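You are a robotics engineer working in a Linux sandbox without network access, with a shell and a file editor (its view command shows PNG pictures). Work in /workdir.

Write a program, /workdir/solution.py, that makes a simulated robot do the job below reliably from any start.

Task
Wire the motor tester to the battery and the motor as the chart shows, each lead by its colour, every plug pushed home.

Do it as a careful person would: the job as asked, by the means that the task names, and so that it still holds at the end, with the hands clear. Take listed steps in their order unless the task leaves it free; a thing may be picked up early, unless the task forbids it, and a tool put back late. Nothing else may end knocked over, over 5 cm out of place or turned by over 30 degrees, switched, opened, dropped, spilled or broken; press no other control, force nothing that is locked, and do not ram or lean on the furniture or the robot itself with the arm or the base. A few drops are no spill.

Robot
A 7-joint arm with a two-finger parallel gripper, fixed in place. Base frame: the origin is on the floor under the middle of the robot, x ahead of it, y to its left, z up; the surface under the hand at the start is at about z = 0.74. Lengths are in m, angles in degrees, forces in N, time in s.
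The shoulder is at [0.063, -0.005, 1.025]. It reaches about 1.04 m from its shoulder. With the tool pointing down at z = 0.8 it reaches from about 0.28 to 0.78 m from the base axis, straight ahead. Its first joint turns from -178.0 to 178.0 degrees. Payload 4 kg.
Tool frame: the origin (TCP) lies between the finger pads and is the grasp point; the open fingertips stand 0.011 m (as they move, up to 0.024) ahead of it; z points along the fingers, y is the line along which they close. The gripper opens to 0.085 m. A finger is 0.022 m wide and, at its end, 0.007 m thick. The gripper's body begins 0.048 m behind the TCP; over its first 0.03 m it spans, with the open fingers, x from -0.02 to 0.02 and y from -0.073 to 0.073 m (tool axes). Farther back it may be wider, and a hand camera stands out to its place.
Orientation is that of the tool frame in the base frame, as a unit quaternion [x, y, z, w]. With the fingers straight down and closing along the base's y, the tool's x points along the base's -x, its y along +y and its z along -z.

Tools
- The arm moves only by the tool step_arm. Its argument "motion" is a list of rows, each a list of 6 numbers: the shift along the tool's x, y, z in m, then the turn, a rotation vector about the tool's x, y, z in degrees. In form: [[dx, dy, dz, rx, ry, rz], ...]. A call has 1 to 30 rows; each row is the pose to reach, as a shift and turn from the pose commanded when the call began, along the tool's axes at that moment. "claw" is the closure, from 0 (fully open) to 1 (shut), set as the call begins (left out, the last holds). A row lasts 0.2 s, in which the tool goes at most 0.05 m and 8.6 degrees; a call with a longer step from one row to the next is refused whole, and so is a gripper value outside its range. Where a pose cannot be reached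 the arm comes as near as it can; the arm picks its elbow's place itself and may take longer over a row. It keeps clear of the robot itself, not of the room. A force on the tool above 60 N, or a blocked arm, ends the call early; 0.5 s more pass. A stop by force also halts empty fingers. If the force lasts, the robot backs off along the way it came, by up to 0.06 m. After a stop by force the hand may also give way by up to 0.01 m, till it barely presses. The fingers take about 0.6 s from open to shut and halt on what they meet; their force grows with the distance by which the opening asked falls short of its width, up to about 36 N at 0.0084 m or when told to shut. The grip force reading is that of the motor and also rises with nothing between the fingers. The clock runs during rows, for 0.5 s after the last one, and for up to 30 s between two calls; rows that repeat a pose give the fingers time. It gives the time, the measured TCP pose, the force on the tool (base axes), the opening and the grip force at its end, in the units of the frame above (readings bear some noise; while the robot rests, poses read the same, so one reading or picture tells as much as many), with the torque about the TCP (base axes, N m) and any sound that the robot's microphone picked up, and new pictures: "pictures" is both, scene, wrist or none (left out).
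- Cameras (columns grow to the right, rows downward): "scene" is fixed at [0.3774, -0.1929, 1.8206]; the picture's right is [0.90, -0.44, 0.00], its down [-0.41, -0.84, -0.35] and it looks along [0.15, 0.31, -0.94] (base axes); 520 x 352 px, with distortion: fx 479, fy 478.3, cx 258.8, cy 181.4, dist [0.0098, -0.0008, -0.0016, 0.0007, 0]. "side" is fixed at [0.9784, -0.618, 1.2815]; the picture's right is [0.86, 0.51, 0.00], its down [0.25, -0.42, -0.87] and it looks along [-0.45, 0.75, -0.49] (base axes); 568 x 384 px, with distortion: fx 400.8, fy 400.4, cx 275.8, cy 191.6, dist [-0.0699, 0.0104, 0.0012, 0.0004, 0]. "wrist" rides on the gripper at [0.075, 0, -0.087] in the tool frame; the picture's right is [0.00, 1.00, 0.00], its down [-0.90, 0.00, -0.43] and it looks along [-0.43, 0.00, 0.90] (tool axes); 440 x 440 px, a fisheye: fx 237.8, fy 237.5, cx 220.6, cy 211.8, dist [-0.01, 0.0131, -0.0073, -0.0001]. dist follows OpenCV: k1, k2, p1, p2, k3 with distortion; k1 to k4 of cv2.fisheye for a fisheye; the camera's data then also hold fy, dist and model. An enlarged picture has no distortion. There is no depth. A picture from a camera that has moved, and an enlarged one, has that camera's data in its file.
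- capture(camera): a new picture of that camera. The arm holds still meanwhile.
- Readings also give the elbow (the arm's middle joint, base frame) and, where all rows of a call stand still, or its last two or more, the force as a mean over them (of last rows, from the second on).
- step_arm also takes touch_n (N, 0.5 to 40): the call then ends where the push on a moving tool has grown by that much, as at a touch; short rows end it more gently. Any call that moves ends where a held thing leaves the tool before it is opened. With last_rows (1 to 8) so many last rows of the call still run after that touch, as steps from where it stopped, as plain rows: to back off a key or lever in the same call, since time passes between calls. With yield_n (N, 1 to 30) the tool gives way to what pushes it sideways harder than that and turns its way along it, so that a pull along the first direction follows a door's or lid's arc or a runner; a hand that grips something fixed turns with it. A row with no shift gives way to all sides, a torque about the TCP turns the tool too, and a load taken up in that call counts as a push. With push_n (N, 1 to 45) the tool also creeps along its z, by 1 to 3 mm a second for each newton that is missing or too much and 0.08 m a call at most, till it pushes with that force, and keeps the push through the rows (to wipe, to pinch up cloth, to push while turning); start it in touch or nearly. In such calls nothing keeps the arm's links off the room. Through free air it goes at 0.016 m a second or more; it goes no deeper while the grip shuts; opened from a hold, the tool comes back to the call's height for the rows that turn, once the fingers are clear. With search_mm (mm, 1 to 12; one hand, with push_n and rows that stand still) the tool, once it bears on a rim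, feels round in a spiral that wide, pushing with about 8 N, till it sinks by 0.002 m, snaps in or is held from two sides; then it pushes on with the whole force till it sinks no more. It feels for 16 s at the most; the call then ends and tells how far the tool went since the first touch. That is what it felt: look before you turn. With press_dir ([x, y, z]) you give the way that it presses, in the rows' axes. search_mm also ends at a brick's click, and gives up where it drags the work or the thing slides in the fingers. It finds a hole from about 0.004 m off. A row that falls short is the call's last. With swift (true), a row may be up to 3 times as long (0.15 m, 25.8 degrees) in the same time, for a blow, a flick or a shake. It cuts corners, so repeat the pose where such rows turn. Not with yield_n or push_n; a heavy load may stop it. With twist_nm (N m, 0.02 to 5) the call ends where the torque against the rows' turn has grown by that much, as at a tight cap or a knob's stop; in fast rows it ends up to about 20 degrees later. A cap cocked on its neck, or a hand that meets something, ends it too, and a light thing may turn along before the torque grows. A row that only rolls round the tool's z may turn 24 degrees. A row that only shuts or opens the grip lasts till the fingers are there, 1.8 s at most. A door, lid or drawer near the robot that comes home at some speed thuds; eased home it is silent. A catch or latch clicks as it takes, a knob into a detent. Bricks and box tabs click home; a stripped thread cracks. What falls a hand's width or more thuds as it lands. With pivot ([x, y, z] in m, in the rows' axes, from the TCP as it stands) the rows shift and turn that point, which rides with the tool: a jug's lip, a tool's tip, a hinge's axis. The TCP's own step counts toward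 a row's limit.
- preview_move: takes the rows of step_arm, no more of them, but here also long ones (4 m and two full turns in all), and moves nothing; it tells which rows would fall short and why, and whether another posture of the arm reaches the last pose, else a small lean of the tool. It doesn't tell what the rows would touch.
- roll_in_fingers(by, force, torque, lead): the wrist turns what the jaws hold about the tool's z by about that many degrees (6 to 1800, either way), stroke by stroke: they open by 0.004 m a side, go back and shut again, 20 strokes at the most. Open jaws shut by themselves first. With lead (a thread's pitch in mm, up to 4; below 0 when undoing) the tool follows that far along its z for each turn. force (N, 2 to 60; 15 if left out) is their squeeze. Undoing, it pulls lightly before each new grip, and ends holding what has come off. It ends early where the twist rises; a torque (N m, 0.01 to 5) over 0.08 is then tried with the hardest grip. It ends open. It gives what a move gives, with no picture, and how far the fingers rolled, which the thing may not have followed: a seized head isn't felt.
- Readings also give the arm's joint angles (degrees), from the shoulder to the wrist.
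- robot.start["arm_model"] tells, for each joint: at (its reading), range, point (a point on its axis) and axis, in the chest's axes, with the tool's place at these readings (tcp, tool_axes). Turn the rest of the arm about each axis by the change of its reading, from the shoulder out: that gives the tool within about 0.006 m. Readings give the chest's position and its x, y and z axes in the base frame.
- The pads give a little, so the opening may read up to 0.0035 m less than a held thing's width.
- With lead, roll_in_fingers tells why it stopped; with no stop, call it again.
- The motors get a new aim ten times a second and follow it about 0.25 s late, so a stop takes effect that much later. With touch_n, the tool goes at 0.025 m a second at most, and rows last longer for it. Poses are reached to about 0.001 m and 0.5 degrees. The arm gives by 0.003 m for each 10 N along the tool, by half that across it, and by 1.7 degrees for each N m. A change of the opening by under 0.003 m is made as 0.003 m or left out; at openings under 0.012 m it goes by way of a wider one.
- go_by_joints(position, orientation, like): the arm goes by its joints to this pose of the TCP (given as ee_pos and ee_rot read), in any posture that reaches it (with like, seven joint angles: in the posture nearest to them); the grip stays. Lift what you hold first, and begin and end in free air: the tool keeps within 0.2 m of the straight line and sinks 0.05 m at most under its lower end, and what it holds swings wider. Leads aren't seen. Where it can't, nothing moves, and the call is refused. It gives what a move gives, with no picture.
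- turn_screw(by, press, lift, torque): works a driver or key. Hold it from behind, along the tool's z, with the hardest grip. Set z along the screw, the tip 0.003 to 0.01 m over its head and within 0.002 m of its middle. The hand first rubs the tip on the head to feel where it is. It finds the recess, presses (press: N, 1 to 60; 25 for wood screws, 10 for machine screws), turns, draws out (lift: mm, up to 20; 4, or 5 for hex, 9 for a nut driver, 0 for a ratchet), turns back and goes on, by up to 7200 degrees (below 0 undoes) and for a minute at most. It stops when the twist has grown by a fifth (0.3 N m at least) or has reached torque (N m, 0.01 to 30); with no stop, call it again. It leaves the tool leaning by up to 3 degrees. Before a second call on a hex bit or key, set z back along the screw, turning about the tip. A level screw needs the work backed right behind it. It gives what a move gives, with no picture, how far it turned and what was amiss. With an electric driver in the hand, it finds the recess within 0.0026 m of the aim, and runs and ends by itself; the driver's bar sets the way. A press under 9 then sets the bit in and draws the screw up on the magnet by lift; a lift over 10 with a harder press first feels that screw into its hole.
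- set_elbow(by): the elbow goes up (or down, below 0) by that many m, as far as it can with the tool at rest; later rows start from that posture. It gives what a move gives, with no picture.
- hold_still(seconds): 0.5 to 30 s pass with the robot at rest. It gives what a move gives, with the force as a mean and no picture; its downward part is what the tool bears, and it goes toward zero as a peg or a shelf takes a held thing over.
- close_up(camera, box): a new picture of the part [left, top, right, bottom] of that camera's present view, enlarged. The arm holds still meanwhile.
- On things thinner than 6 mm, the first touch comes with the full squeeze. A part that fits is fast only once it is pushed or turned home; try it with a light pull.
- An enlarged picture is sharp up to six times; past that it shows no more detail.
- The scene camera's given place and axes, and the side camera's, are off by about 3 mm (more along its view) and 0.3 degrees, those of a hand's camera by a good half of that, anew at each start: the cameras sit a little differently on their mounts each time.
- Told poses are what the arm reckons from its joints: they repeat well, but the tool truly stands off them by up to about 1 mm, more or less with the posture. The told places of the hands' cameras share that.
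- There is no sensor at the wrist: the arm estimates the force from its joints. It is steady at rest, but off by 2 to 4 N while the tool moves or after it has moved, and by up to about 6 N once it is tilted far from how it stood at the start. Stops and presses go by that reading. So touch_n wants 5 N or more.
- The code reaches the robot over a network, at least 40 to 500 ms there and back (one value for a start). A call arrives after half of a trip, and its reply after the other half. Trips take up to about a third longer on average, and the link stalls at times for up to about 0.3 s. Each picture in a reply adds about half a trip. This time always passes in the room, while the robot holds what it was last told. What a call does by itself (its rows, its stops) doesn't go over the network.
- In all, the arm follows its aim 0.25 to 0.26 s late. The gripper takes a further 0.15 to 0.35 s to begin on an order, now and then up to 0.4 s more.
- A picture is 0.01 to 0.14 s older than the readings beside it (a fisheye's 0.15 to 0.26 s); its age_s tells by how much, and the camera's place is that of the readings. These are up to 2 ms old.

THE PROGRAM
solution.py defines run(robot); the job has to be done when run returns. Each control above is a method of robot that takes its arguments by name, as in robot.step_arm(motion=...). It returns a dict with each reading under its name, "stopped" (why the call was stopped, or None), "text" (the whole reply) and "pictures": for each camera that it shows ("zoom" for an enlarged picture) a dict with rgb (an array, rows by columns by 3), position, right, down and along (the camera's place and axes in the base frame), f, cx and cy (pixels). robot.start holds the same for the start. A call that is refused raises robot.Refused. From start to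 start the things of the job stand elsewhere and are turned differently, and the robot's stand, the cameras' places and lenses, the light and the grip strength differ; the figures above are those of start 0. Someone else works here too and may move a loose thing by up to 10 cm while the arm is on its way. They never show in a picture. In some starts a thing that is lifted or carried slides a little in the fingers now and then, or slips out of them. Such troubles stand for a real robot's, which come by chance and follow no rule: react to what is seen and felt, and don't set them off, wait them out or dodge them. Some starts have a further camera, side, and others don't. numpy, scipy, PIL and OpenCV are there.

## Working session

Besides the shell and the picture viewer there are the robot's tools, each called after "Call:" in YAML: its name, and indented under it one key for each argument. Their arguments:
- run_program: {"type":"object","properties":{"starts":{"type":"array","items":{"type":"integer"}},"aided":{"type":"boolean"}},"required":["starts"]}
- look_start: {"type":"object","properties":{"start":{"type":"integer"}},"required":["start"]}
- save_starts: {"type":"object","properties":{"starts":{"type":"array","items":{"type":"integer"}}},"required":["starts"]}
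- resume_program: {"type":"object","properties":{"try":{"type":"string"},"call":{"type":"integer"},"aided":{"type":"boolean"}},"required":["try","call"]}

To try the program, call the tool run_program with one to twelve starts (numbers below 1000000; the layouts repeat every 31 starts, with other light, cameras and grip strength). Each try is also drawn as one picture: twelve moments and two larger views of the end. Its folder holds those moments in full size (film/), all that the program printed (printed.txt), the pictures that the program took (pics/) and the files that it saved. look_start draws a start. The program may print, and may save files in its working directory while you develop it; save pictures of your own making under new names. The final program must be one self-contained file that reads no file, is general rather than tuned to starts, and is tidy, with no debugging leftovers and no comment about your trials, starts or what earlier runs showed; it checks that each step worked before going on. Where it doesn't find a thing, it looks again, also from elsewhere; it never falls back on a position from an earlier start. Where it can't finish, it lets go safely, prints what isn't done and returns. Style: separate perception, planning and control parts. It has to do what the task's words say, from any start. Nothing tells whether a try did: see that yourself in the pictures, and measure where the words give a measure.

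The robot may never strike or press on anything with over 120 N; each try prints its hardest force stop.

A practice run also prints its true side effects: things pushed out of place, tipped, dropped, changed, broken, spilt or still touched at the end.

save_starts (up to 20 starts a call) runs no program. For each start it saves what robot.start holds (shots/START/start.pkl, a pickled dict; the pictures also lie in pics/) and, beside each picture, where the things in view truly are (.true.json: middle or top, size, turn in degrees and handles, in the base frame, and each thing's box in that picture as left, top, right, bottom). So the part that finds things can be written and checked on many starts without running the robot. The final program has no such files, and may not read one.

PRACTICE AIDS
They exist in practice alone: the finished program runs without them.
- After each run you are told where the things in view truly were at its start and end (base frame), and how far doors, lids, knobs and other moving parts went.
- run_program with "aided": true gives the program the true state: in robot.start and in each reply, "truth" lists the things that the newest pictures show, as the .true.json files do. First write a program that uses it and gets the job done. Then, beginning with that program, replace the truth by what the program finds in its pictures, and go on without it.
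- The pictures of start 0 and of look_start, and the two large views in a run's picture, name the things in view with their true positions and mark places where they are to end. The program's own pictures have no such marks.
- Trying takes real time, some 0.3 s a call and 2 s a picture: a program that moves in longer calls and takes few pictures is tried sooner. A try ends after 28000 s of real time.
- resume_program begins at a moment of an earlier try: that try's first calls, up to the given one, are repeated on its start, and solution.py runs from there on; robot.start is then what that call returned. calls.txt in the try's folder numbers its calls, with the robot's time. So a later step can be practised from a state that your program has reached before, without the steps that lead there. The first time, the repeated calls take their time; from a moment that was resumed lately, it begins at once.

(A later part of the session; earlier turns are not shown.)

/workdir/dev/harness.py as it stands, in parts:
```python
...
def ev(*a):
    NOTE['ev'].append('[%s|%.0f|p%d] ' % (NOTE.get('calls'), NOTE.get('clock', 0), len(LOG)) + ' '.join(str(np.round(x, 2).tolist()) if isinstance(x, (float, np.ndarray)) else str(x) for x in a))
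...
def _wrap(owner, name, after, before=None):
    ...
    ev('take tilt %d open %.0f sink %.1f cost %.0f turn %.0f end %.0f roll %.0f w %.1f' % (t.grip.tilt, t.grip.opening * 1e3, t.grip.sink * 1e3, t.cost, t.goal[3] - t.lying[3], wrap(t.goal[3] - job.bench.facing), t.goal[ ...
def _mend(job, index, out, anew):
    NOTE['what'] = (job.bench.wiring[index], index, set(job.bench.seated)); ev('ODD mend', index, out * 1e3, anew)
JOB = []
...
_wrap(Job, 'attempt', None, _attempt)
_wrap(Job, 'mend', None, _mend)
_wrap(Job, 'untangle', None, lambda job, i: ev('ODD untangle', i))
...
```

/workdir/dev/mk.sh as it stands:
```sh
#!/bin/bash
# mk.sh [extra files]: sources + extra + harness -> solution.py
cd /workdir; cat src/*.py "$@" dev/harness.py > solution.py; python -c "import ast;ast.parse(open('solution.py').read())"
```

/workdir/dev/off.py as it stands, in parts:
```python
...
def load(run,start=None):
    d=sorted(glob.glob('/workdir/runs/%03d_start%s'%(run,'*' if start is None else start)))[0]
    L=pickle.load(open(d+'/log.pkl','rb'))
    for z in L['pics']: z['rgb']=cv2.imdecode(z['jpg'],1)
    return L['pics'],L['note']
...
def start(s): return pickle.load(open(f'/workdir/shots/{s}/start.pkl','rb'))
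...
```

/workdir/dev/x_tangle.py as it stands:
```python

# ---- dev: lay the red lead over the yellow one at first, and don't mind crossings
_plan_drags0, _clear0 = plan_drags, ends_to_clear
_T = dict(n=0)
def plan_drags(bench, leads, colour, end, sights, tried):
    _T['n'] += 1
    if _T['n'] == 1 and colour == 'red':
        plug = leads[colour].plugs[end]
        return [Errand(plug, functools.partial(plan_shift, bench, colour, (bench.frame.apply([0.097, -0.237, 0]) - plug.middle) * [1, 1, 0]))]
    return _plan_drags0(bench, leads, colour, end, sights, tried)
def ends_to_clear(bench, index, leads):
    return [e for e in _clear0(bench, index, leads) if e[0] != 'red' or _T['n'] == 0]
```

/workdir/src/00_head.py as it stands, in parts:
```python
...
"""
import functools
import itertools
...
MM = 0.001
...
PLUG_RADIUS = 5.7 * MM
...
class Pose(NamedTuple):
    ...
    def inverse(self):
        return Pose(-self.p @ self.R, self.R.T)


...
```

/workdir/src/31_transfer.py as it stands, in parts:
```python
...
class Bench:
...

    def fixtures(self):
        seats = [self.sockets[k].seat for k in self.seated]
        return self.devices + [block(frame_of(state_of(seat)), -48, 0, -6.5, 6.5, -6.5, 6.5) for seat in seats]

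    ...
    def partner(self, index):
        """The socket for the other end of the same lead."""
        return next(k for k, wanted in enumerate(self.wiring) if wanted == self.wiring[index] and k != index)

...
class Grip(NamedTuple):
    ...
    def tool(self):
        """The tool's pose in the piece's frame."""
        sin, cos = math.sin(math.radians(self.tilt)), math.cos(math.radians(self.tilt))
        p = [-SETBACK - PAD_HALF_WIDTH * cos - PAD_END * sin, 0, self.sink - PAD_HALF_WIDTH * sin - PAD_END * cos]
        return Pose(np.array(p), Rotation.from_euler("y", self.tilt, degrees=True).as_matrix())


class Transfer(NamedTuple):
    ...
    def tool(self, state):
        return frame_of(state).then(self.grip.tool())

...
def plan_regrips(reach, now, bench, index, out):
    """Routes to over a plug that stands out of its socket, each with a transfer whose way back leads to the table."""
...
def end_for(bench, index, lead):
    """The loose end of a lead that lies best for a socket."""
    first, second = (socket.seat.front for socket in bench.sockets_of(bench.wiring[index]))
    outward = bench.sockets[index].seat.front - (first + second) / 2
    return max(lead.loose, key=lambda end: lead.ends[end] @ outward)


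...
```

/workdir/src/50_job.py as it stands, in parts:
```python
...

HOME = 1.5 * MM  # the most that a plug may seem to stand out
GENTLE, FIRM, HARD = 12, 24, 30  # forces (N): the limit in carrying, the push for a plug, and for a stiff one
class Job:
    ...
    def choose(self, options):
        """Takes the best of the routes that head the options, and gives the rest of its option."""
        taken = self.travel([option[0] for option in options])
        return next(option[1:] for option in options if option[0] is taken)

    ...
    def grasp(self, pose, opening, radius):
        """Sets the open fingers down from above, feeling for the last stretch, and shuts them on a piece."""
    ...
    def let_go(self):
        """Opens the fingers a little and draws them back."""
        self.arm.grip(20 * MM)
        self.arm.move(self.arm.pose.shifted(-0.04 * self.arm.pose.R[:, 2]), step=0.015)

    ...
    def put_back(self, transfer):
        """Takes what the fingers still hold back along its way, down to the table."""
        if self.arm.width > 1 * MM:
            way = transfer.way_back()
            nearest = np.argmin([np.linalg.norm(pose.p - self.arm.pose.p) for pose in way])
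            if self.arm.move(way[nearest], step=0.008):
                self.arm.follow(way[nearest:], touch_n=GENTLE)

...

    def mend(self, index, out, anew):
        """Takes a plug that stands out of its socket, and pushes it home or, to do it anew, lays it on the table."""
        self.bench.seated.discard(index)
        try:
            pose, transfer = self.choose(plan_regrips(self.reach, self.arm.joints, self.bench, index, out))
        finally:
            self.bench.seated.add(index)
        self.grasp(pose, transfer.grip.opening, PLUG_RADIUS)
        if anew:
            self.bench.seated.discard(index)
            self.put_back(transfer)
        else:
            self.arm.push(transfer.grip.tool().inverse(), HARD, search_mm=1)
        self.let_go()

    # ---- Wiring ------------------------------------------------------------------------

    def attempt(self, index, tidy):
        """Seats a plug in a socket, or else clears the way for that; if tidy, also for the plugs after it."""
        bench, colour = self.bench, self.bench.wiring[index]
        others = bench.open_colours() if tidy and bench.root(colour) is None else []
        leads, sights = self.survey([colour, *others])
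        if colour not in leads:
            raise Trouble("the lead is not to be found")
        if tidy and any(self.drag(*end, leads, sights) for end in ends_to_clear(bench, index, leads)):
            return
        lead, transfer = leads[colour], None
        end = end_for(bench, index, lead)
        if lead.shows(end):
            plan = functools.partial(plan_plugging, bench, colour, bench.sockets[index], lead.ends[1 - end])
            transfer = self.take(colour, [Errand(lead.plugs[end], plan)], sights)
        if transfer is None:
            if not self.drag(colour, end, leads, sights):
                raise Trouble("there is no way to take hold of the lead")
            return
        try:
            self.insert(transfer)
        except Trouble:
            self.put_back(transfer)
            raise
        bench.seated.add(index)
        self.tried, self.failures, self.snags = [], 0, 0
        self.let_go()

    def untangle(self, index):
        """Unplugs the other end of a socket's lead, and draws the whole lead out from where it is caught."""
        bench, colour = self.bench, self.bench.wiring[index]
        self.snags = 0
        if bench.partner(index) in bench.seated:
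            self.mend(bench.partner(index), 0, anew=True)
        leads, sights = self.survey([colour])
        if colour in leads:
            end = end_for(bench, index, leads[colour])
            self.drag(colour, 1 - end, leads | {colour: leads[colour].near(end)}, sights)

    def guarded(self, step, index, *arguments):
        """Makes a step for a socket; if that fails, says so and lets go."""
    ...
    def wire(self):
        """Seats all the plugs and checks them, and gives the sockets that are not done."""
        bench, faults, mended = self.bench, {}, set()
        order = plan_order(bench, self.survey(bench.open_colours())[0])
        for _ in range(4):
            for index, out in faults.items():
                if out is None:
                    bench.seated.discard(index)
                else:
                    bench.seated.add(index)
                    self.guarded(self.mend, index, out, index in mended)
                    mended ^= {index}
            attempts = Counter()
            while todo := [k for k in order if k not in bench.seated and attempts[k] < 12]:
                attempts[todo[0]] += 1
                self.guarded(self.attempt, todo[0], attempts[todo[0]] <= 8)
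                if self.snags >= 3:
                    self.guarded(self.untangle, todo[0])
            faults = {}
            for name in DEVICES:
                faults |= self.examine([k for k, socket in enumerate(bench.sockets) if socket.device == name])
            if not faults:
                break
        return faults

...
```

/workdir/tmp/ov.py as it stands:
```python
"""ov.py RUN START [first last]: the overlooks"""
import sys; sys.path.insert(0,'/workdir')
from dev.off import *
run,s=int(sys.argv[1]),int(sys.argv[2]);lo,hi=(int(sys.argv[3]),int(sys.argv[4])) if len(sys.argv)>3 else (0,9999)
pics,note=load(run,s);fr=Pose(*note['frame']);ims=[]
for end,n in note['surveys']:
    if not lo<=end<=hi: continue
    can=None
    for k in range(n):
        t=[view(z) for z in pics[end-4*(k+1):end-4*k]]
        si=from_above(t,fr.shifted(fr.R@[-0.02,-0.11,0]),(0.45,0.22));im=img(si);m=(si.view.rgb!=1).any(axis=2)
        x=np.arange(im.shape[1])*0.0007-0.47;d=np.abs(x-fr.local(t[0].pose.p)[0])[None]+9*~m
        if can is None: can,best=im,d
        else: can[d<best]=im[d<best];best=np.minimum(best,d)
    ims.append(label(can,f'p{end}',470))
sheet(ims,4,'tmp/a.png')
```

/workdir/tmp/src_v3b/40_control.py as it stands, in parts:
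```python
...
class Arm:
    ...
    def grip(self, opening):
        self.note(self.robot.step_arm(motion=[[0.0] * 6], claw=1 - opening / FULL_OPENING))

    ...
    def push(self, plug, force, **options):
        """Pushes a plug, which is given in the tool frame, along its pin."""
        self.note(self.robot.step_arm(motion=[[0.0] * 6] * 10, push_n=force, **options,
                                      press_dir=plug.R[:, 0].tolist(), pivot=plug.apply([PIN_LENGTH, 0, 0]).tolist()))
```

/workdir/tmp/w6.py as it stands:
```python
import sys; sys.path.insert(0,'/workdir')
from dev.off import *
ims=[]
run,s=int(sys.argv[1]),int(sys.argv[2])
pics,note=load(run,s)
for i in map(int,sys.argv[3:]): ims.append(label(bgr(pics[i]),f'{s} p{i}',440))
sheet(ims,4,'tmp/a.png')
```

View /workdir/tmp/a.png

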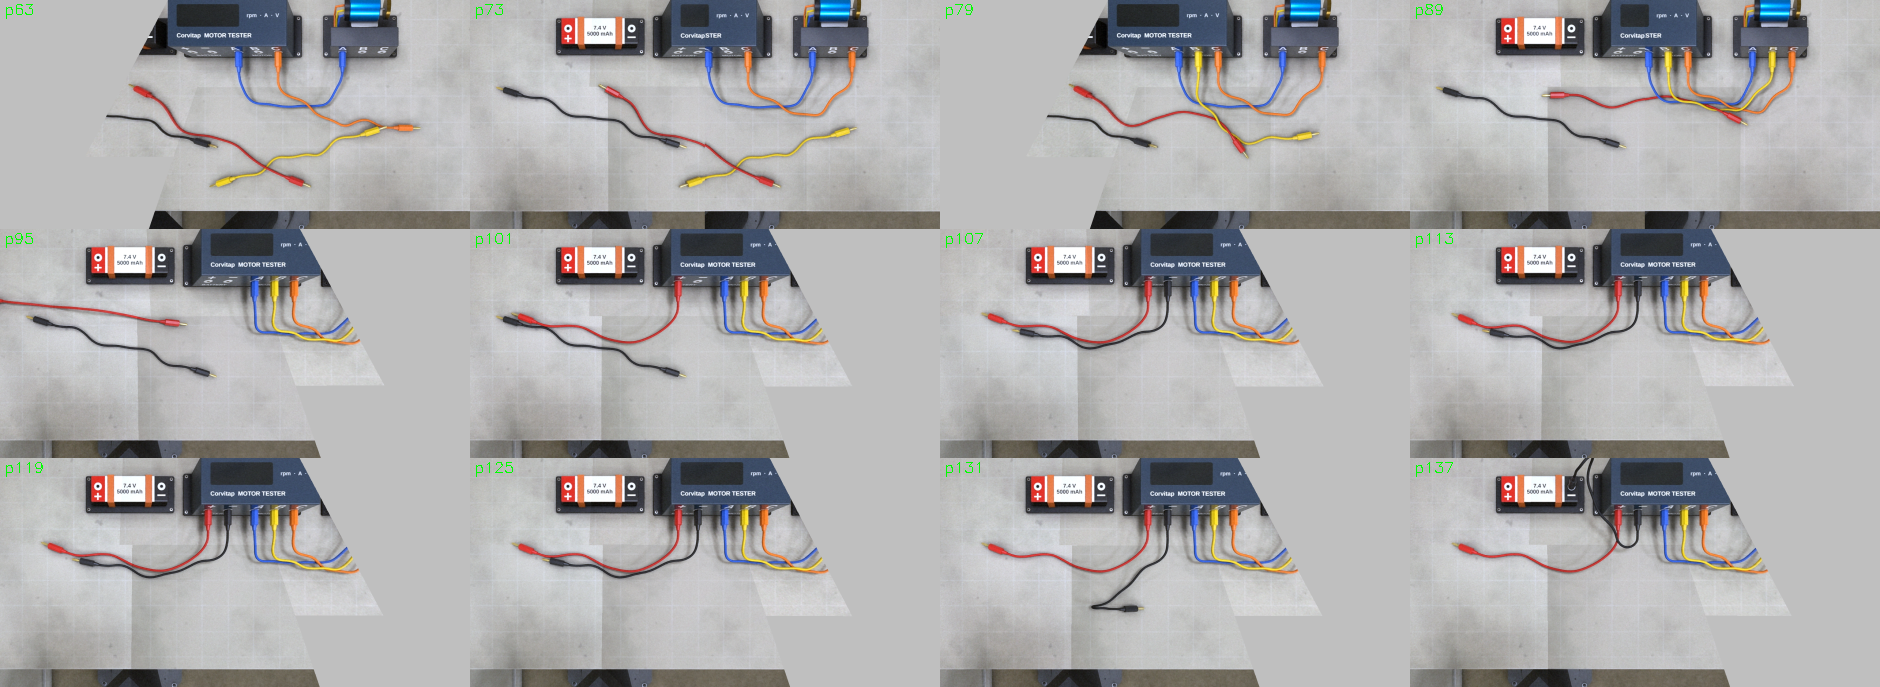

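```bash
cd /workdir && cat >> dev/x_tangle.py <<'E'
_attempt0 = Job.attempt
def _attempt1(self, index, tidy):
    if index == 2 and not _T.get('forced'):
        _T['forced'] = True; self.failures = 6; tidy = False
    return _attempt0(self, index, tidy)
Job.attempt = _attempt1
E
dev/mk.sh dev/x_tangle.py
```

```text
(no output)
```

Call:
run_program:
  starts: [92,123]

```text
start 92: the program ran to its end; ended at 1017 s after 478 calls; force stops 0; side effects: none; picture: runs/032_start92/film.png
truly, at the start (base frame, m): black lead middle [0.292, 0.365, 0.743]; black plug middle [0.216, 0.511, 0.746], turned 54.0 degrees; black plug middle [0.368, 0.218, 0.746], turned 131.0 degrees; red lead middle [0.38, 0.416, 0.743]; red plug middle [0.306, 0.573, 0.746], turned 52.0 degrees; red plug middle [0.466, 0.262, 0.746], turned 78.0 degrees; blue lead middle [0.667, 0.071, 0.743]; blue plug middle [0.556, 0.176, 0.746], turned -134.0 degrees; blue plug middle [0.782, -0.03, 0.746], turned 48.0 degrees; yellow lead middle [0.477, 0.073, 0.743]; yellow plug middle [0.34, 0.14, 0.746], turned -116.0 degrees; yellow plug middle [0.615, 0.006, 0.746], turned 178.0 degrees; orange lead middle [0.562, 0.058, 0.743]; orange plug middle [0.447, 0.158, 0.746], turned 48.0 degrees; orange plug middle [0.674, -0.047, 0.746], turned -180.0 degrees
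truly, at the end (base frame, m): black lead middle [0.441, 0.336, 0.806]; black plug middle [0.457, 0.426, 0.78], turned -16.0 degrees; black plug middle [0.501, 0.305, 0.774], turned 98.0 degrees; red lead middle [0.389, 0.383, 0.761]; red plug middle [0.402, 0.481, 0.777], turned 38.0 degrees; red plug middle [0.476, 0.329, 0.774], turned -62.0 degrees; blue lead middle [0.55, 0.159, 0.765]; blue plug middle [0.535, 0.271, 0.774], turned -156.0 degrees; blue plug middle [0.665, 0.141, 0.774], turned -39.0 degrees; yellow lead middle [0.573, 0.134, 0.769]; yellow plug middle [0.559, 0.247, 0.774], turned 166.0 degrees; yellow plug middle [0.689, 0.117, 0.774], turned -29.0 degrees; orange lead middle [0.599, 0.107, 0.767]; orange plug middle [0.584, 0.222, 0.774], turned 179.0 degrees; orange plug middle [0.714, 0.092, 0.774], turned 5.0 degrees
The red lead to the battery: the plug does not go in.
The red lead to the battery: something is in the fingers' way.
The red lead to the battery: the plug does not go in.
 plan_drags(self.bench, leads, colour, end, sights, self.tried), sights)
                                 ~~~~~~~~~~^^^^^^^^^^^^^^^^^^^^^^^^^^^^^^^^^^^^^^^^^^^^^^^^^^^^
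  File "solution.py", line 1624, in plan_drags
    plug = leads[colour].plugs[end]
           ~~~~~~~~~~~~~~~~~~~^^^^^
KeyError: 1

seated 9 cpu 32

start 123: the program ran to its end; ended at 664 s after 347 calls; force stops 0; side effects: none; picture: runs/032_start123/film.png
truly, at the start (base frame, m): black lead middle [0.292, 0.365, 0.743]; black plug middle [0.216, 0.511, 0.746], turned 54.0 degrees; black plug middle [0.368, 0.218, 0.746], turned 131.0 degrees; red lead middle [0.38, 0.416, 0.743]; red plug middle [0.306, 0.573, 0.746], turned 52.0 degrees; red plug middle [0.466, 0.262, 0.746], turned 78.0 degrees; blue lead middle [0.667, 0.071, 0.743]; blue plug middle [0.556, 0.176, 0.746], turned -134.0 degrees; blue plug middle [0.782, -0.03, 0.746], turned 48.0 degrees; yellow lead middle [0.477, 0.073, 0.743]; yellow plug middle [0.34, 0.14, 0.746], turned -116.0 degrees; yellow plug middle [0.615, 0.006, 0.746], turned 178.0 degrees; orange lead middle [0.562, 0.058, 0.743]; orange plug middle [0.447, 0.158, 0.746], turned 48.0 degrees; orange plug middle [0.674, -0.047, 0.746], turned -180.0 degrees; wiring chart middle [0.636, 0.522, 0.873], turned -52.0 degrees
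truly, at the end (base frame, m): black lead middle [0.441, 0.337, 0.807]; black plug middle [0.457, 0.426, 0.78], turned -16.0 degrees; black plug middle [0.501, 0.305, 0.774], turned 138.0 degrees; red lead middle [0.383, 0.386, 0.796]; red plug middle [0.376, 0.506, 0.78], turned -16.0 degrees; red plug middle [0.477, 0.329, 0.774], turned 122.0 degrees; blue lead middle [0.55, 0.159, 0.764]; blue plug middle [0.535, 0.271, 0.774], turned 144.0 degrees; blue plug middle [0.665, 0.141, 0.774], turned -42.0 degrees; yellow lead middle [0.573, 0.134, 0.768]; yellow plug middle [0.559, 0.247, 0.774], turned 148.0 degrees; yellow plug middle [0.689, 0.117, 0.774], turned -12.0 degrees; orange lead middle [0.599, 0.108, 0.766]; orange plug middle [0.584, 0.222, 0.774], turned 115.0 degrees; orange plug middle [0.714, 0.092, 0.774], turned -43.0 degrees; wiring chart middle [0.636, 0.522, 0.873], turned -52.0 degrees
seated 10 cpu 22
```

```bash
cd /workdir && for s in 92 123; do grep -v "down err\|] out \|thud\|put back\|survey\|inspect\|STOP\|take None" runs/032_start$s/ev.txt | cut -c1-120 | awk '/attempt red/{f=1} f' | sed 's/ \[[-0-9, ]*\]$//' | head -60; echo; done; python tmp/ov.py 32 92 85 220
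```

```text
[231|471|p71] == attempt red 2
[249|503|p77] take tilt 10 open 20 sink 4.7 cost 0 turn 108 end 0 roll 0 w 11.6 to [-82, 0, 34] [43, 46, 4, 97, 11, 40, 
[254|521|p77] push 4 tip [0.52, 0.2, 0.79] ang 1.6 heard: snap |  w 11.6
[256|524|p77] == attempt black 3
[274|554|p83] take tilt 10 open 20 sink 4.7 cost 0 turn 108 end 0 roll 0 w 11.6 to [-47, 0, 34] [48, 38, 5, 117, 13, 29,
[279|572|p83] push 4 tip [-0.01, 0.12, 0.16] ang 1.7 heard: snap |  w 11.6
[281|576|p83] == attempt black 1
[299|608|p89] take tilt 45 open 20 sink 4.7 cost 1 turn 41 end 120 roll 0 w 11.6 to [-164, 44, 30] [18, 55, -25, 113, -5
[304|630|p89] push 4 tip [-0.45, 0.18, 2.27] ang 1.7 heard: snap |  w 11.6
[306|633|p89] == attempt red 0
[324|667|p95] take tilt 35 open 20 sink 4.7 cost 6 turn 55 end 120 roll 0 w 11.6 to [-278, 44, 30] [21, 61, -46, 99, 28,
[329|695|p95] push 4 tip [0.74, 4.75, -8.24] ang 2.5  |  w 11.6
[331|701|p95] TROUBLE the plug does not go in
[333|705|p95] == attempt red 0
[351|736|p101] take tilt 35 open 20 sink 4.7 cost 5 turn 51 end 120 roll 0 w 11.6 to [-278, 44, 30] [19, 64, -49, 96, 28
[356|756|p101] push 4 tip [-6.75, 0.16, 4.46] ang 1.5  |  w 11.6
[357|759|p101] push 0 tip [3.33, 0.11, 4.07] ang 2.1 heard: snap | None w 11.6
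[384|812|p106] ODD mend 0 2.0 False
[390|825|p106] TROUBLE something is in the fingers' way
[417|876|p111] ODD mend 0 2.25 True
[425|892|p111] HEARD step_arm heard: pop
[429|910|p111] == attempt red 0
[447|952|p117] take tilt 45 open 20 sink 4.7 cost 37 turn -18 end 120 roll 0 w 11.6 to [-278, 44, 30] [33, 51, -13, 94, 
[451|975|p117] push 4 tip [-8.84, 0.83, -0.59] ang 0.2  | stopped in row 10: the held thing left the tool; the commanded
[451|975|p117] TROUBLE the plug does not go in
[453|978|p117] == attempt red 0
[478|1015|p133] drag red
[478|1015|p133] n run
    Job(robot).run()
    ~~~~~~~~~~~~~~^^
  File "solution.py", line 1607, in run
    for index in self.wire():
                 ~~~~~~~~~^^
  File "solution.py", line 1592, in wire
    self.guarded(self.attempt, todo[0], attempts[todo[0]] <= 8)
    ~~~~~~~~~~~~^^^^^^^^^^^^^^^^^^^^^^^^^^^^^^^^^^^^^^^^^^^^^^^
  File "solution.py", line 1571, in guarded
    step(index, *arguments)
    ~~~~^^^^^^^^^^^^^^^^^^^
  File "solution.py", line 1655, in _g
    try: out = f(*a, **k)
               ~^^^^^^^^^
  File "solution.py", line 1633, in _attempt1
    return _attempt0(self, index, tidy)
  File "solution.py", line 1545, in attempt
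    if not self.drag(colour, end, leads, sights):
           ~~~~~~~~~^^^^^^^^^^^^^^^^^^^^^^^^^^^^
  File "solution.py", line 1655, in _g
    try: out = f(*a, **k)
               ~^^^^^^^^^
  File "solution.py", line 1506, in drag
    transfer = self.take(colour, plan_drags(self.bench, leads, colour, end, sights, self.tried), sights)
                                 ~~~~~~~~~~^^^^^^^^^^^^^^^^^^^^^^^^^^^^^^^^^^^^^^^^^^^^^^^^^^^^
  File "solution.py", line 1624, in plan_drags
    plug = leads[colour].plugs[end]
           ~~~~~~~~~~~~~~~~~~~^^^^^
KeyError: 1


[231|430|p71] == attempt red 2
[249|458|p77] take tilt 10 open 20 sink 4.7 cost 0 turn 108 end 0 roll 0 w 11.6 to [-82, 0, 34] [42, 45, 3, 97, 11, 40, 
[254|475|p77] push 4 tip [0.8, -0.56, -0.36] ang 2.1 heard: snap |  w 11.6
[256|478|p77] == attempt black 3
[274|505|p83] take tilt 10 open 20 sink 4.7 cost 0 turn 108 end 0 roll 0 w 11.6 to [-47, 0, 34] [47, 38, 4, 118, 14, 28,
[279|530|p83] push 4 tip [2.31, -0.16, -1.14] ang 2.6 heard: snap |  w 11.6
[281|533|p83] == attempt black 1
[299|562|p89] take tilt 45 open 20 sink 4.7 cost 2 turn 40 end 120 roll 0 w 11.6 to [-164, 44, 30] [18, 55, -25, 113, -5
[304|581|p89] push 4 tip [0.38, 0.65, 1.09] ang 1.4 heard: snap |  w 11.6
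[306|584|p89] == attempt red 0
[324|614|p95] take tilt 35 open 20 sink 4.7 cost 6 turn 56 end 120 roll 0 w 11.6 to [-278, 44, 30] [21, 61, -45, 100, 28
[329|630|p95] push 4 tip [0.09, 0.86, 0.63] ang 1.5 heard: snap |  w 11.6
```

```bash
cd /workdir && grep "] out \|calib\|views\|inspect" runs/032_start92/ev.txt | grep -v " -\?[0-9] m\| 35 m\| 70 m\|184 m\|219 m\|254 m" | tail -22 | cut -c1-150; python tmp/w6.py 32 92 93 94 103 104 105 110 115 116
```

```text
[139|272|p49] inspect plug ([22, -151, 6] h-177 p0 m0.92) was [22, -151, 6]
[164|324|p55] inspect plug ([305, -135, 6] h-1 p0 m0.90) was [305, -135, 6]
[195|387|p65] inspect plug ([-41, -239, 6] h-161 p0 m0.89) was [-41, -239, 6]
[220|442|p71] inspect plug ([234, -146, 6] h16 p0 m0.88) was [234, -146, 6]
[245|495|p77] inspect plug ([-46, -64, 6] h-18 p0 m0.95) was [-45, -63, 6]
[270|546|p83] inspect plug ([-84, -164, 6] h-18 p0 m0.81) was [-84, -164, 6]
[295|600|p89] inspect plug ([-303, -90, 6] h169 p0 m0.83) was [-303, -90, 6]
[320|659|p95] inspect plug ([-342, 20, 6] h155 p0 m0.91) was [-342, 21, 6]
[347|728|p101] inspect plug ([-343, 19, 6] h159 p0 m0.91) was [-342, 19, 6]
[364|774|p102] out red -82 m 0.91 -0.5
[364|774|p102] out black -47 m 0.53 -0.5
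[374|794|p104] out red -278 m 0.75 2.25
[374|794|p104] out black -164 m 0.86 0.75
[379|803|p105] out red -278 m 0.68 1.0
[384|812|p106] out red -278 m 0.9 2.0
[397|838|p107] out red -82 m 0.91 -0.25
[397|838|p107] out black -47 m 0.55 -0.25
[407|858|p109] out red -278 m 0.7 6.75
[407|858|p109] out black -164 m 0.82 0.25
[412|867|p110] out red -278 m 0.89 1.5
[417|876|p111] out red -278 m 0.38 2.25
[443|943|p117] inspect plug ([-213, -151, 9] h-132 p-16 m0.81) was [-212, -150, 6]
```

View /workdir/tmp/a.png

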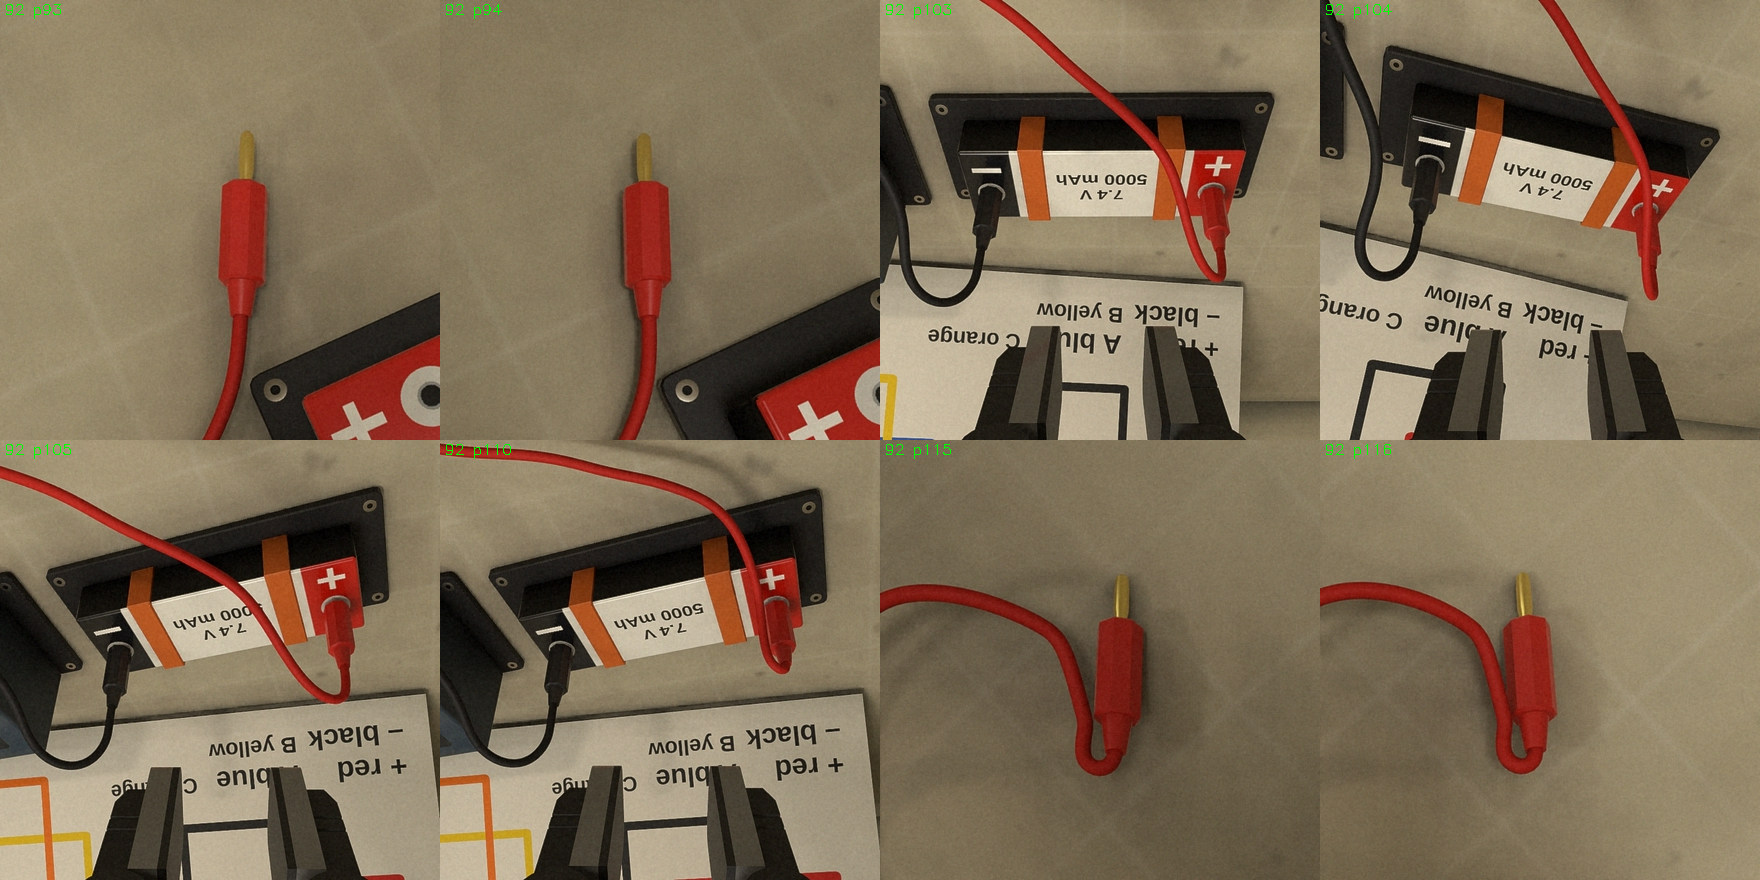

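```bash
cd /workdir && printf 'def run(robot):\n    robot.hold_still(seconds=0.5)\n' > solution.py; python - <<'E'
import pickle
n=pickle.load(open('runs/032_start92/log.pkl','rb'))['note']
for call,name,kw,text in n['log']:
    if 355<=call<=359: print(call,name,{k:v for k,v in kw.items() if k not in('press_dir','pivot')},' | '.join(l for l in text.splitlines() if l.startswith(('ee_pos','contact','width','grasp','heard','stopped','torque')))[:330])
E
```

```text
355 step_arm {'motion': 2} ee_pos: [0.3549, 0.5118, 0.8154] | contact_force: [-0.7, -0.6, -0.2] | torque: [-0.01, -0.15, 0.13] | width: 0.0116 | grasp_force: 26.9
356 step_arm {'motion': 10, 'push_n': 24, 'search_mm': 4} ee_pos: [0.3585, 0.5109, 0.8026] | contact_force: [-1.4, 0.5, -0.5] | torque: [-0.12, -0.31, 0.03] | width: 0.0116 | grasp_force: 26.6 | stopped in row 10: it sank and bears again, or is held from two sides; the commanded pose is now the measured one
357 step_arm {'motion': 10, 'push_n': 30} ee_pos: [0.358, 0.5114, 0.7923] | contact_force: [-8.3, -6.4, 19.1] | torque: [-0.31, -0.4, 0.1] | width: 0.0116 | grasp_force: 26.7 | heard: snap
358 step_arm {'motion': 1, 'claw': 0.7647058823529411} ee_pos: [0.3579, 0.5114, 0.7924] | contact_force: [-2.1, -0.4, 0.7] | torque: [-0.1, -0.2, 0.13] | width: 0.0205 | grasp_force: 0.1
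359 step_arm {'motion': 4} ee_pos: [0.327, 0.52, 0.8034] | contact_force: [-1.6, -0.4, -0.3] | torque: [-0.04, -0.3, 0.11] | width: 0.0205 | grasp_force: 0.1
```

Call:
resume_program:
  try: "032_start92"
  call: 374

```text
start 92: the program ran to its end; ended at 796 s after 1 calls; force stops 0; side effects: none; picture: runs/033_start92/film.png
truly, at the start (base frame, m): black lead middle [0.292, 0.365, 0.743]; black plug middle [0.216, 0.511, 0.746], turned 54.0 degrees; black plug middle [0.368, 0.218, 0.746], turned 131.0 degrees; red lead middle [0.38, 0.416, 0.743]; red plug middle [0.306, 0.573, 0.746], turned 52.0 degrees; red plug middle [0.466, 0.262, 0.746], turned 78.0 degrees; blue lead middle [0.667, 0.071, 0.743]; blue plug middle [0.556, 0.176, 0.746], turned -134.0 degrees; blue plug middle [0.782, -0.03, 0.746], turned 48.0 degrees; yellow lead middle [0.477, 0.073, 0.743]; yellow plug middle [0.34, 0.14, 0.746], turned -116.0 degrees; yellow plug middle [0.615, 0.006, 0.746], turned 178.0 degrees; orange lead middle [0.562, 0.058, 0.743]; orange plug middle [0.447, 0.158, 0.746], turned 48.0 degrees; orange plug middle [0.674, -0.047, 0.746], turned -180.0 degrees
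truly, at the end (base frame, m): black lead middle [0.441, 0.336, 0.806]; black plug middle [0.457, 0.426, 0.78], turned -16.0 degrees; black plug middle [0.501, 0.305, 0.774], turned 98.0 degrees; red lead middle [0.383, 0.386, 0.795]; red plug middle [0.376, 0.506, 0.781], turned -16.0 degrees; red plug middle [0.476, 0.329, 0.774], turned -46.0 degrees; blue lead middle [0.55, 0.159, 0.765]; blue plug middle [0.535, 0.271, 0.774], turned -156.0 degrees; blue plug middle [0.665, 0.141, 0.774], turned -39.0 degrees; yellow lead middle [0.573, 0.134, 0.769]; yellow plug middle [0.559, 0.247, 0.774], turned 166.0 degrees; yellow plug middle [0.689, 0.117, 0.774], turned -29.0 degrees; orange lead middle [0.599, 0.107, 0.767]; orange plug middle [0.584, 0.222, 0.774], turned 179.0 degrees; orange plug middle [0.714, 0.092, 0.774], turned 5.0 degrees; wiring chart middle [0.636, 0.522, 0.873], turned -52.0 degrees
```

```bash
cd /workdir && cat > tmp/mkpush.py <<'E'
import pickle,sys
run,call,opts=sys.argv[1],int(sys.argv[2]),sys.argv[3]
n=pickle.load(open(f'runs/{run}/log.pkl','rb'))['note']
kw=[k for c,_,k,_ in n['log'] if c==call][0]
open('solution.py','w').write(f'''import numpy as np
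def run(robot):
    d=np.array({kw['press_dir']});p0=np.array(robot.start['ee_pos'])
    for o in {opts}:
        r=robot.step_arm(motion=[[0.0]*6]*10,press_dir={kw['press_dir']},pivot={kw['pivot']},**o)
        print(o,(1e3*(np.array(r['ee_pos'])-p0)).round(1),r['contact_force'],r['torque'],round(r['clock'],1),[l for l in r['text'].splitlines() if l.startswith('heard')],(r['stopped'] or '')[:50])
    robot.step_arm(motion=[[0.0]*6],claw=0.76)
''')
E
python tmp/mkpush.py 032_start92 356 "[dict(push_n=30,search_mm=1)]"
```

```text
(no output)
```

Call:
resume_program:
  try: "032_start92"
  call: 356

```text
start 92: the program ran to its end; ended at 776 s after 2 calls; force stops 0; side effects: none; picture: runs/034_start92/film.png
truly, at the start (base frame, m): black lead middle [0.292, 0.365, 0.743]; black plug middle [0.216, 0.511, 0.746], turned 54.0 degrees; black plug middle [0.368, 0.218, 0.746], turned 131.0 degrees; red lead middle [0.38, 0.416, 0.743]; red plug middle [0.306, 0.573, 0.746], turned 52.0 degrees; red plug middle [0.466, 0.262, 0.746], turned 78.0 degrees; blue lead middle [0.667, 0.071, 0.743]; blue plug middle [0.556, 0.176, 0.746], turned -134.0 degrees; blue plug middle [0.782, -0.03, 0.746], turned 48.0 degrees; yellow lead middle [0.477, 0.073, 0.743]; yellow plug middle [0.34, 0.14, 0.746], turned -116.0 degrees; yellow plug middle [0.615, 0.006, 0.746], turned 178.0 degrees; orange lead middle [0.562, 0.058, 0.743]; orange plug middle [0.447, 0.158, 0.746], turned 48.0 degrees; orange plug middle [0.674, -0.047, 0.746], turned -180.0 degrees
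truly, at the end (base frame, m): black lead middle [0.441, 0.336, 0.806]; black plug middle [0.457, 0.426, 0.78], turned -16.0 degrees; black plug middle [0.501, 0.305, 0.774], turned 98.0 degrees; red lead middle [0.384, 0.386, 0.797]; red plug middle [0.377, 0.506, 0.787], turned -16.0 degrees; red plug middle [0.476, 0.329, 0.774], turned -50.0 degrees; blue lead middle [0.55, 0.159, 0.765]; blue plug middle [0.535, 0.271, 0.774], turned -156.0 degrees; blue plug middle [0.665, 0.141, 0.774], turned -39.0 degrees; yellow lead middle [0.573, 0.134, 0.769]; yellow plug middle [0.559, 0.247, 0.774], turned 166.0 degrees; yellow plug middle [0.689, 0.117, 0.774], turned -29.0 degrees; orange lead middle [0.599, 0.107, 0.767]; orange plug middle [0.584, 0.222, 0.774], turned 179.0 degrees; orange plug middle [0.714, 0.092, 0.774], turned 5.0 degrees; wiring chart middle [0.636, 0.522, 0.873], turned -52.0 degrees
{'push_n': 30, 'search_mm': 1} [-0.5  0.1 -1. ] [-8.0, 0.5, 7.7] [-0.12, -0.31, -0.04] 773.8 []
```

```bash
cd /workdir && python tmp/mkpush.py 032_start92 356 "[dict(push_n=26,yield_n=3)]*2"
```

```text
(no output)
```

Call:
resume_program:
  try: "032_start92"
  call: 356

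```text
start 92: the program ran to its end; ended at 764 s after 3 calls; force stops 0; side effects: none; picture: runs/035_start92/film.png
truly, at the start (base frame, m): black lead middle [0.292, 0.365, 0.743]; black plug middle [0.216, 0.511, 0.746], turned 54.0 degrees; black plug middle [0.368, 0.218, 0.746], turned 131.0 degrees; red lead middle [0.38, 0.416, 0.743]; red plug middle [0.306, 0.573, 0.746], turned 52.0 degrees; red plug middle [0.466, 0.262, 0.746], turned 78.0 degrees; blue lead middle [0.667, 0.071, 0.743]; blue plug middle [0.556, 0.176, 0.746], turned -134.0 degrees; blue plug middle [0.782, -0.03, 0.746], turned 48.0 degrees; yellow lead middle [0.477, 0.073, 0.743]; yellow plug middle [0.34, 0.14, 0.746], turned -116.0 degrees; yellow plug middle [0.615, 0.006, 0.746], turned 178.0 degrees; orange lead middle [0.562, 0.058, 0.743]; orange plug middle [0.447, 0.158, 0.746], turned 48.0 degrees; orange plug middle [0.674, -0.047, 0.746], turned -180.0 degrees
truly, at the end (base frame, m): black lead middle [0.441, 0.336, 0.806]; black plug middle [0.457, 0.426, 0.78], turned -16.0 degrees; black plug middle [0.501, 0.305, 0.774], turned 98.0 degrees; red lead middle [0.383, 0.386, 0.797]; red plug middle [0.376, 0.506, 0.786], turned -17.0 degrees; red plug middle [0.476, 0.329, 0.774], turned -46.0 degrees; blue lead middle [0.55, 0.159, 0.765]; blue plug middle [0.535, 0.271, 0.774], turned -156.0 degrees; blue plug middle [0.665, 0.141, 0.774], turned -39.0 degrees; yellow lead middle [0.573, 0.134, 0.769]; yellow plug middle [0.559, 0.247, 0.774], turned 166.0 degrees; yellow plug middle [0.689, 0.117, 0.774], turned -29.0 degrees; orange lead middle [0.599, 0.107, 0.767]; orange plug middle [0.584, 0.222, 0.774], turned 179.0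 degrees; orange plug middle [0.714, 0.092, 0.774], turned 5.0 degrees; wiring chart middle [0.636, 0.522, 0.873], turned -52.0 degrees
{'push_n': 26, 'yield_n': 3} [-1.   0.2 -2.1] [-3.1, -1.4, 25.8] [-0.32, -0.65, -0.04] 759.1 [] 
{'push_n': 26, 'yield_n': 3} [-0.9 -0.2 -2.2] [-2.5, -3.9, 24.8] [-0.2, -0.74, 0.24] 762.0 []
```

```bash
cd /workdir && python tmp/mkpush.py 032_start92 356 "[dict(push_n=30),dict(push_n=24,yield_n=3)]"
```

```text
(no output)
```

Call:
resume_program:
  try: "032_start92"
  call: 356

```text
start 92: the program ran to its end; ended at 764 s after 3 calls; force stops 0; side effects: none; picture: runs/036_start92/film.png
truly, at the start (base frame, m): black lead middle [0.292, 0.365, 0.743]; black plug middle [0.216, 0.511, 0.746], turned 54.0 degrees; black plug middle [0.368, 0.218, 0.746], turned 131.0 degrees; red lead middle [0.38, 0.416, 0.743]; red plug middle [0.306, 0.573, 0.746], turned 52.0 degrees; red plug middle [0.466, 0.262, 0.746], turned 78.0 degrees; blue lead middle [0.667, 0.071, 0.743]; blue plug middle [0.556, 0.176, 0.746], turned -134.0 degrees; blue plug middle [0.782, -0.03, 0.746], turned 48.0 degrees; yellow lead middle [0.477, 0.073, 0.743]; yellow plug middle [0.34, 0.14, 0.746], turned -116.0 degrees; yellow plug middle [0.615, 0.006, 0.746], turned 178.0 degrees; orange lead middle [0.562, 0.058, 0.743]; orange plug middle [0.447, 0.158, 0.746], turned 48.0 degrees; orange plug middle [0.674, -0.047, 0.746], turned -180.0 degrees
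truly, at the end (base frame, m): black lead middle [0.441, 0.336, 0.806]; black plug middle [0.457, 0.426, 0.78], turned -16.0 degrees; black plug middle [0.501, 0.305, 0.774], turned 98.0 degrees; red lead middle [0.383, 0.386, 0.795]; red plug middle [0.376, 0.506, 0.781], turned -16.0 degrees; red plug middle [0.476, 0.329, 0.774], turned -46.0 degrees; blue lead middle [0.55, 0.159, 0.765]; blue plug middle [0.535, 0.271, 0.774], turned -156.0 degrees; blue plug middle [0.665, 0.141, 0.774], turned -39.0 degrees; yellow lead middle [0.573, 0.134, 0.769]; yellow plug middle [0.559, 0.247, 0.774], turned 166.0 degrees; yellow plug middle [0.689, 0.117, 0.774], turned -29.0 degrees; orange lead middle [0.599, 0.107, 0.767]; orange plug middle [0.584, 0.222, 0.774], turned 179.0 degrees; orange plug middle [0.714, 0.092, 0.774], turned 5.0 degrees; wiring chart middle [0.636, 0.522, 0.873], turned -52.0 degrees
{'push_n': 30} [ -0.8   0.6 -10.3] [-8.3, -6.4, 19.1] [-0.31, -0.4, 0.1] 759.1 ['heard: snap'] 
{'push_n': 24, 'yield_n': 3} [-0.5  0.  -9.8] [-3.6, -3.5, 24.3] [-0.24, -0.51, 0.12] 762.0 []
```

```bash
cd /workdir && python - <<'E'
import glob,re,numpy as np,pickle
rows=[]
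for f in glob.glob('runs/02[5-79]_*/ev.txt')+glob.glob('runs/03[0-2]_*/ev.txt'):
    L=open(f).read().splitlines();tilt=None
    for l in L:
        m=re.search(r'== attempt (\w+) (\d)',l)
        if m: idx=int(m.group(2))
        m=re.search(r'take tilt (\d+) open (\d+) sink ([\d.]+) cost (\d+) turn (-?\d+) end (-?\d+) roll (-?\d+) w ([\d.]+)',l)
        if m: tilt,turn,end,w=int(m.group(1)),int(m.group(5)),int(m.group(6)),float(m.group(8))
        m=re.search(r'push 4 tip (\[.*?\]) ang ([\d.]+)',l)
        if m: rows.append((idx<2,tilt,'snap' in l,*eval(m.group(1)),float(m.group(2)),turn,end,w,idx))
R=np.array(rows,float)
for b in (0,1):
  for t in np.unique(R[R[:,0]==b,1]):
    r=R[(R[:,0]==b)&(R[:,1]==t)];ok=r[r[:,2]==1]
    print('battery' if b else 'front',t,len(r),'snap',len(ok),'tip mean',ok[:,3:6].mean(0).round(2),'sd',ok[:,3:6].std(0).round(2))
print(R[R[:,2]==0][:,[10,1,3,4,5,6,7,8,9]].round(1))
E
```

```text
front 10.0 312 snap 299 tip mean [-0.11  0.    0.5 ] sd [0.74 0.48 0.52]
front 25.0 7 snap 7 tip mean [0.01 0.1  1.33] sd [0.47 0.47 0.5 ]
front 40.0 1 snap 1 tip mean [ 1.42 -0.45  1.52] sd [0. 0. 0.]
battery 35.0 9 snap 7 tip mean [-0.01  0.15  0.92] sd [0.66 0.47 0.55]
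battery 45.0 74 snap 70 tip mean [0.19 0.39 0.99] sd [0.75 0.43 0.5 ]
battery 55.0 1 snap 1 tip mean [ 0.87 -0.9  -0.04] sd [0. 0. 0.]
[[ 6.00e+00  1.00e+01 -6.90e+00  1.00e-01  2.00e-01  1.70e+00 -7.50e+01
   0.00e+00  1.15e+01]
 [ 9.00e+00  1.00e+01 -7.50e+00 -2.00e-01 -8.00e-01  1.80e+00  9.40e+01
   0.00e+00  1.24e+01]
 [ 2.00e+00  1.00e+01 -4.60e+00 -6.00e-01 -0.00e+00  2.00e-01  4.40e+01
   0.00e+00  1.16e+01]
 [ 3.00e+00  1.00e+01 -6.70e+00 -4.00e-01 -1.50e+00  1.40e+00  1.04e+02
   0.00e+00  1.16e+01]
 [ 1.00e+00  4.50e+01 -7.00e+00  4.40e+00  4.00e+00  7.00e-01  4.40e+01
   1.20e+02  1.17e+01]
 [ 4.00e+00  1.00e+01 -7.10e+00  1.20e+00 -3.00e-01  1.40e+00 -2.40e+01
   0.00e+00  1.16e+01]
 [ 7.00e+00  1.00e+01 -1.02e+01  7.00e-01  1.00e-01  1.60e+00  9.70e+01
   0.00e+00  1.16e+01]
 [ 7.00e+00  1.00e+01 -8.30e+00  3.00e-01 -4.00e-01  9.00e-01  1.37e+02
   0.00e+00  1.17e+01]
 [ 9.00e+00  1.00e+01 -4.40e+00  1.00e-01 -3.00e-01  4.00e-01  1.04e+02
   0.00e+00  1.17e+01]
 [ 1.00e+00  4.50e+01 -1.02e+01 -3.80e+00  1.20e+00  1.10e+00  4.50e+01
   1.20e+02  1.17e+01]
 [ 0.00e+00  3.50e+01  7.00e-01  4.80e+00 -8.20e+00  2.50e+00  5.50e+01
   1.20e+02  1.16e+01]
 [ 0.00e+00  3.50e+01 -6.80e+00  2.00e-01  4.50e+00  1.50e+00  5.10e+01
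   1.20e+02  1.16e+01]
 [ 0.00e+00  4.50e+01 -8.80e+00  8.00e-01 -6.00e-01  2.00e-01 -1.80e+01
   1.20e+02  1.16e+01]
 [ 5.00e+00  1.00e+01 -7.10e+00 -7.00e-01 -5.00e-01  7.00e-01 -5.00e+00
   0.00e+00  1.19e+01]
 [ 3.00e+00  1.00e+01 -3.30e+00 -3.00e-01  6.00e-01  1.70e+00  9.40e+01
   0.00e+00  1.16e+01]
 [ 9.00e+00  1.00e+01 -8.20e+00 -6.00e-01 -8.00e-01  8.00e-01  7.50e+01
   0.00e+00  1.25e+01]
 [ 0.00e+00  4.50e+01 -2.30e+00  2.00e-01  6.30e+00  1.30e+00  5.10e+01
   1.20e+02  1.16e+01]
 [ 7.00e+00  1.00e+01 -7.40e+00 -2.00e-01 -6.00e-01  4.00e-01  1.10e+02
   0.00e+00  1.17e+01]
 [ 5.00e+00  1.00e+01 -6.00e+00  2.00e-01  4.00e-01  1.50e+00 -1.60e+01
   0.00e+00  1.25e+01]]
```

```bash
cd /workdir && python - <<'E'
p='src/50_job.py';s=open(p).read()
s=s.replace("HOME = 1.5 * MM  # the most that a plug may seem to stand out","HOME = 3.5 * MM  # the most that a plug which has snapped in may seem to stand out")
old=s[s.index("    def mend(self"):s.index("    # ---- Wiring")]
new='''    def regrip(self, index, out):
        """Takes hold of a plug that is in its socket, and gives a transfer whose way back leads to the table."""
        pose, transfer = self.choose(plan_regrips(self.reach, self.arm.joints, self.bench.without(index), index, out))
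        self.grasp(pose, transfer.grip.opening, PLUG_RADIUS)
        return transfer

    def unplug(self, index, transfer):
        self.bench.seated.discard(index)
        self.put_back(transfer)
        self.let_go()

'''
s=s.replace(old,new)
s=s.replace('''    def untangle(self, index):''','''    def mend(self, index, out):
        """Pushes a plug home that stands out of its socket; if it doesn't snap in, lays it on the table."""
        transfer = self.regrip(index, out)
        self.arm.push(transfer.grip.tool().inverse(), HARD)
        if "snap" in self.arm.heard:
            self.let_go()
        else:
            self.unplug(index, transfer)

    def untangle(self, index):''')
s=s.replace('''        bench, colour = self.bench, self.bench.wiring[index]
        self.snags = 0
        if bench.partner(index) in bench.seated:
            self.mend(bench.partner(index), 0, anew=True)
''','''        bench, colour, partner = self.bench, self.bench.wiring[index], self.bench.partner(index)
        self.snags = 0
        if partner in bench.seated:
            self.unplug(partner, self.regrip(partner, 0))
''')
s=s.replace("bench, faults, mended = self.bench, {}, set()","bench, faults = self.bench, {}")
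s=s.replace('''                    self.guarded(self.mend, index, out, index in mended)
                    mended ^= {index}
''','''                    self.guarded(self.mend, index, out)
''')
open(p,'w').write(s)
p='src/31_transfer.py';s=open(p).read()
s=s.replace('''    def fixtures(self):''','''    def without(self, index):
        """The bench as it is with this socket empty."""
        bench = copy.copy(self)
        bench.seated = self.seated - {index}
        return bench

    def fixtures(self):''')
open(p,'w').write(s)
p='src/00_head.py';s=open(p).read()
s=s.replace("import functools","import copy\nimport functools")
open(p,'w').write(s)
p='dev/harness.py';s=open(p).read()
s=s.replace("def _mend(job, index, out, anew):","def _mend(job, index, out):").replace("ev('ODD mend', index, out * 1e3, anew)","ev('ODD regrip', index, out * 1e3)").replace("_wrap(Job, 'mend', None, _mend)","_wrap(Job, 'mend', None)\n_wrap(Job, 'regrip', None, _mend)")
open(p,'w').write(s)
p='dev/x_tangle.py';s=open(p).read()
s=s.replace('''    return [e for e in _clear0(bench, index, leads) if e[0] != 'red' or _T['n'] == 0]''','''    if _T['n'] == 0: return [('red', end_for(bench, 2, leads['red']))]
    return [e for e in _clear0(bench, index, leads) if e[0] != 'red']''')
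open(p,'w').write(s)
E
dev/mk.sh dev/x_tangle.py
```

```text
(no output)
```

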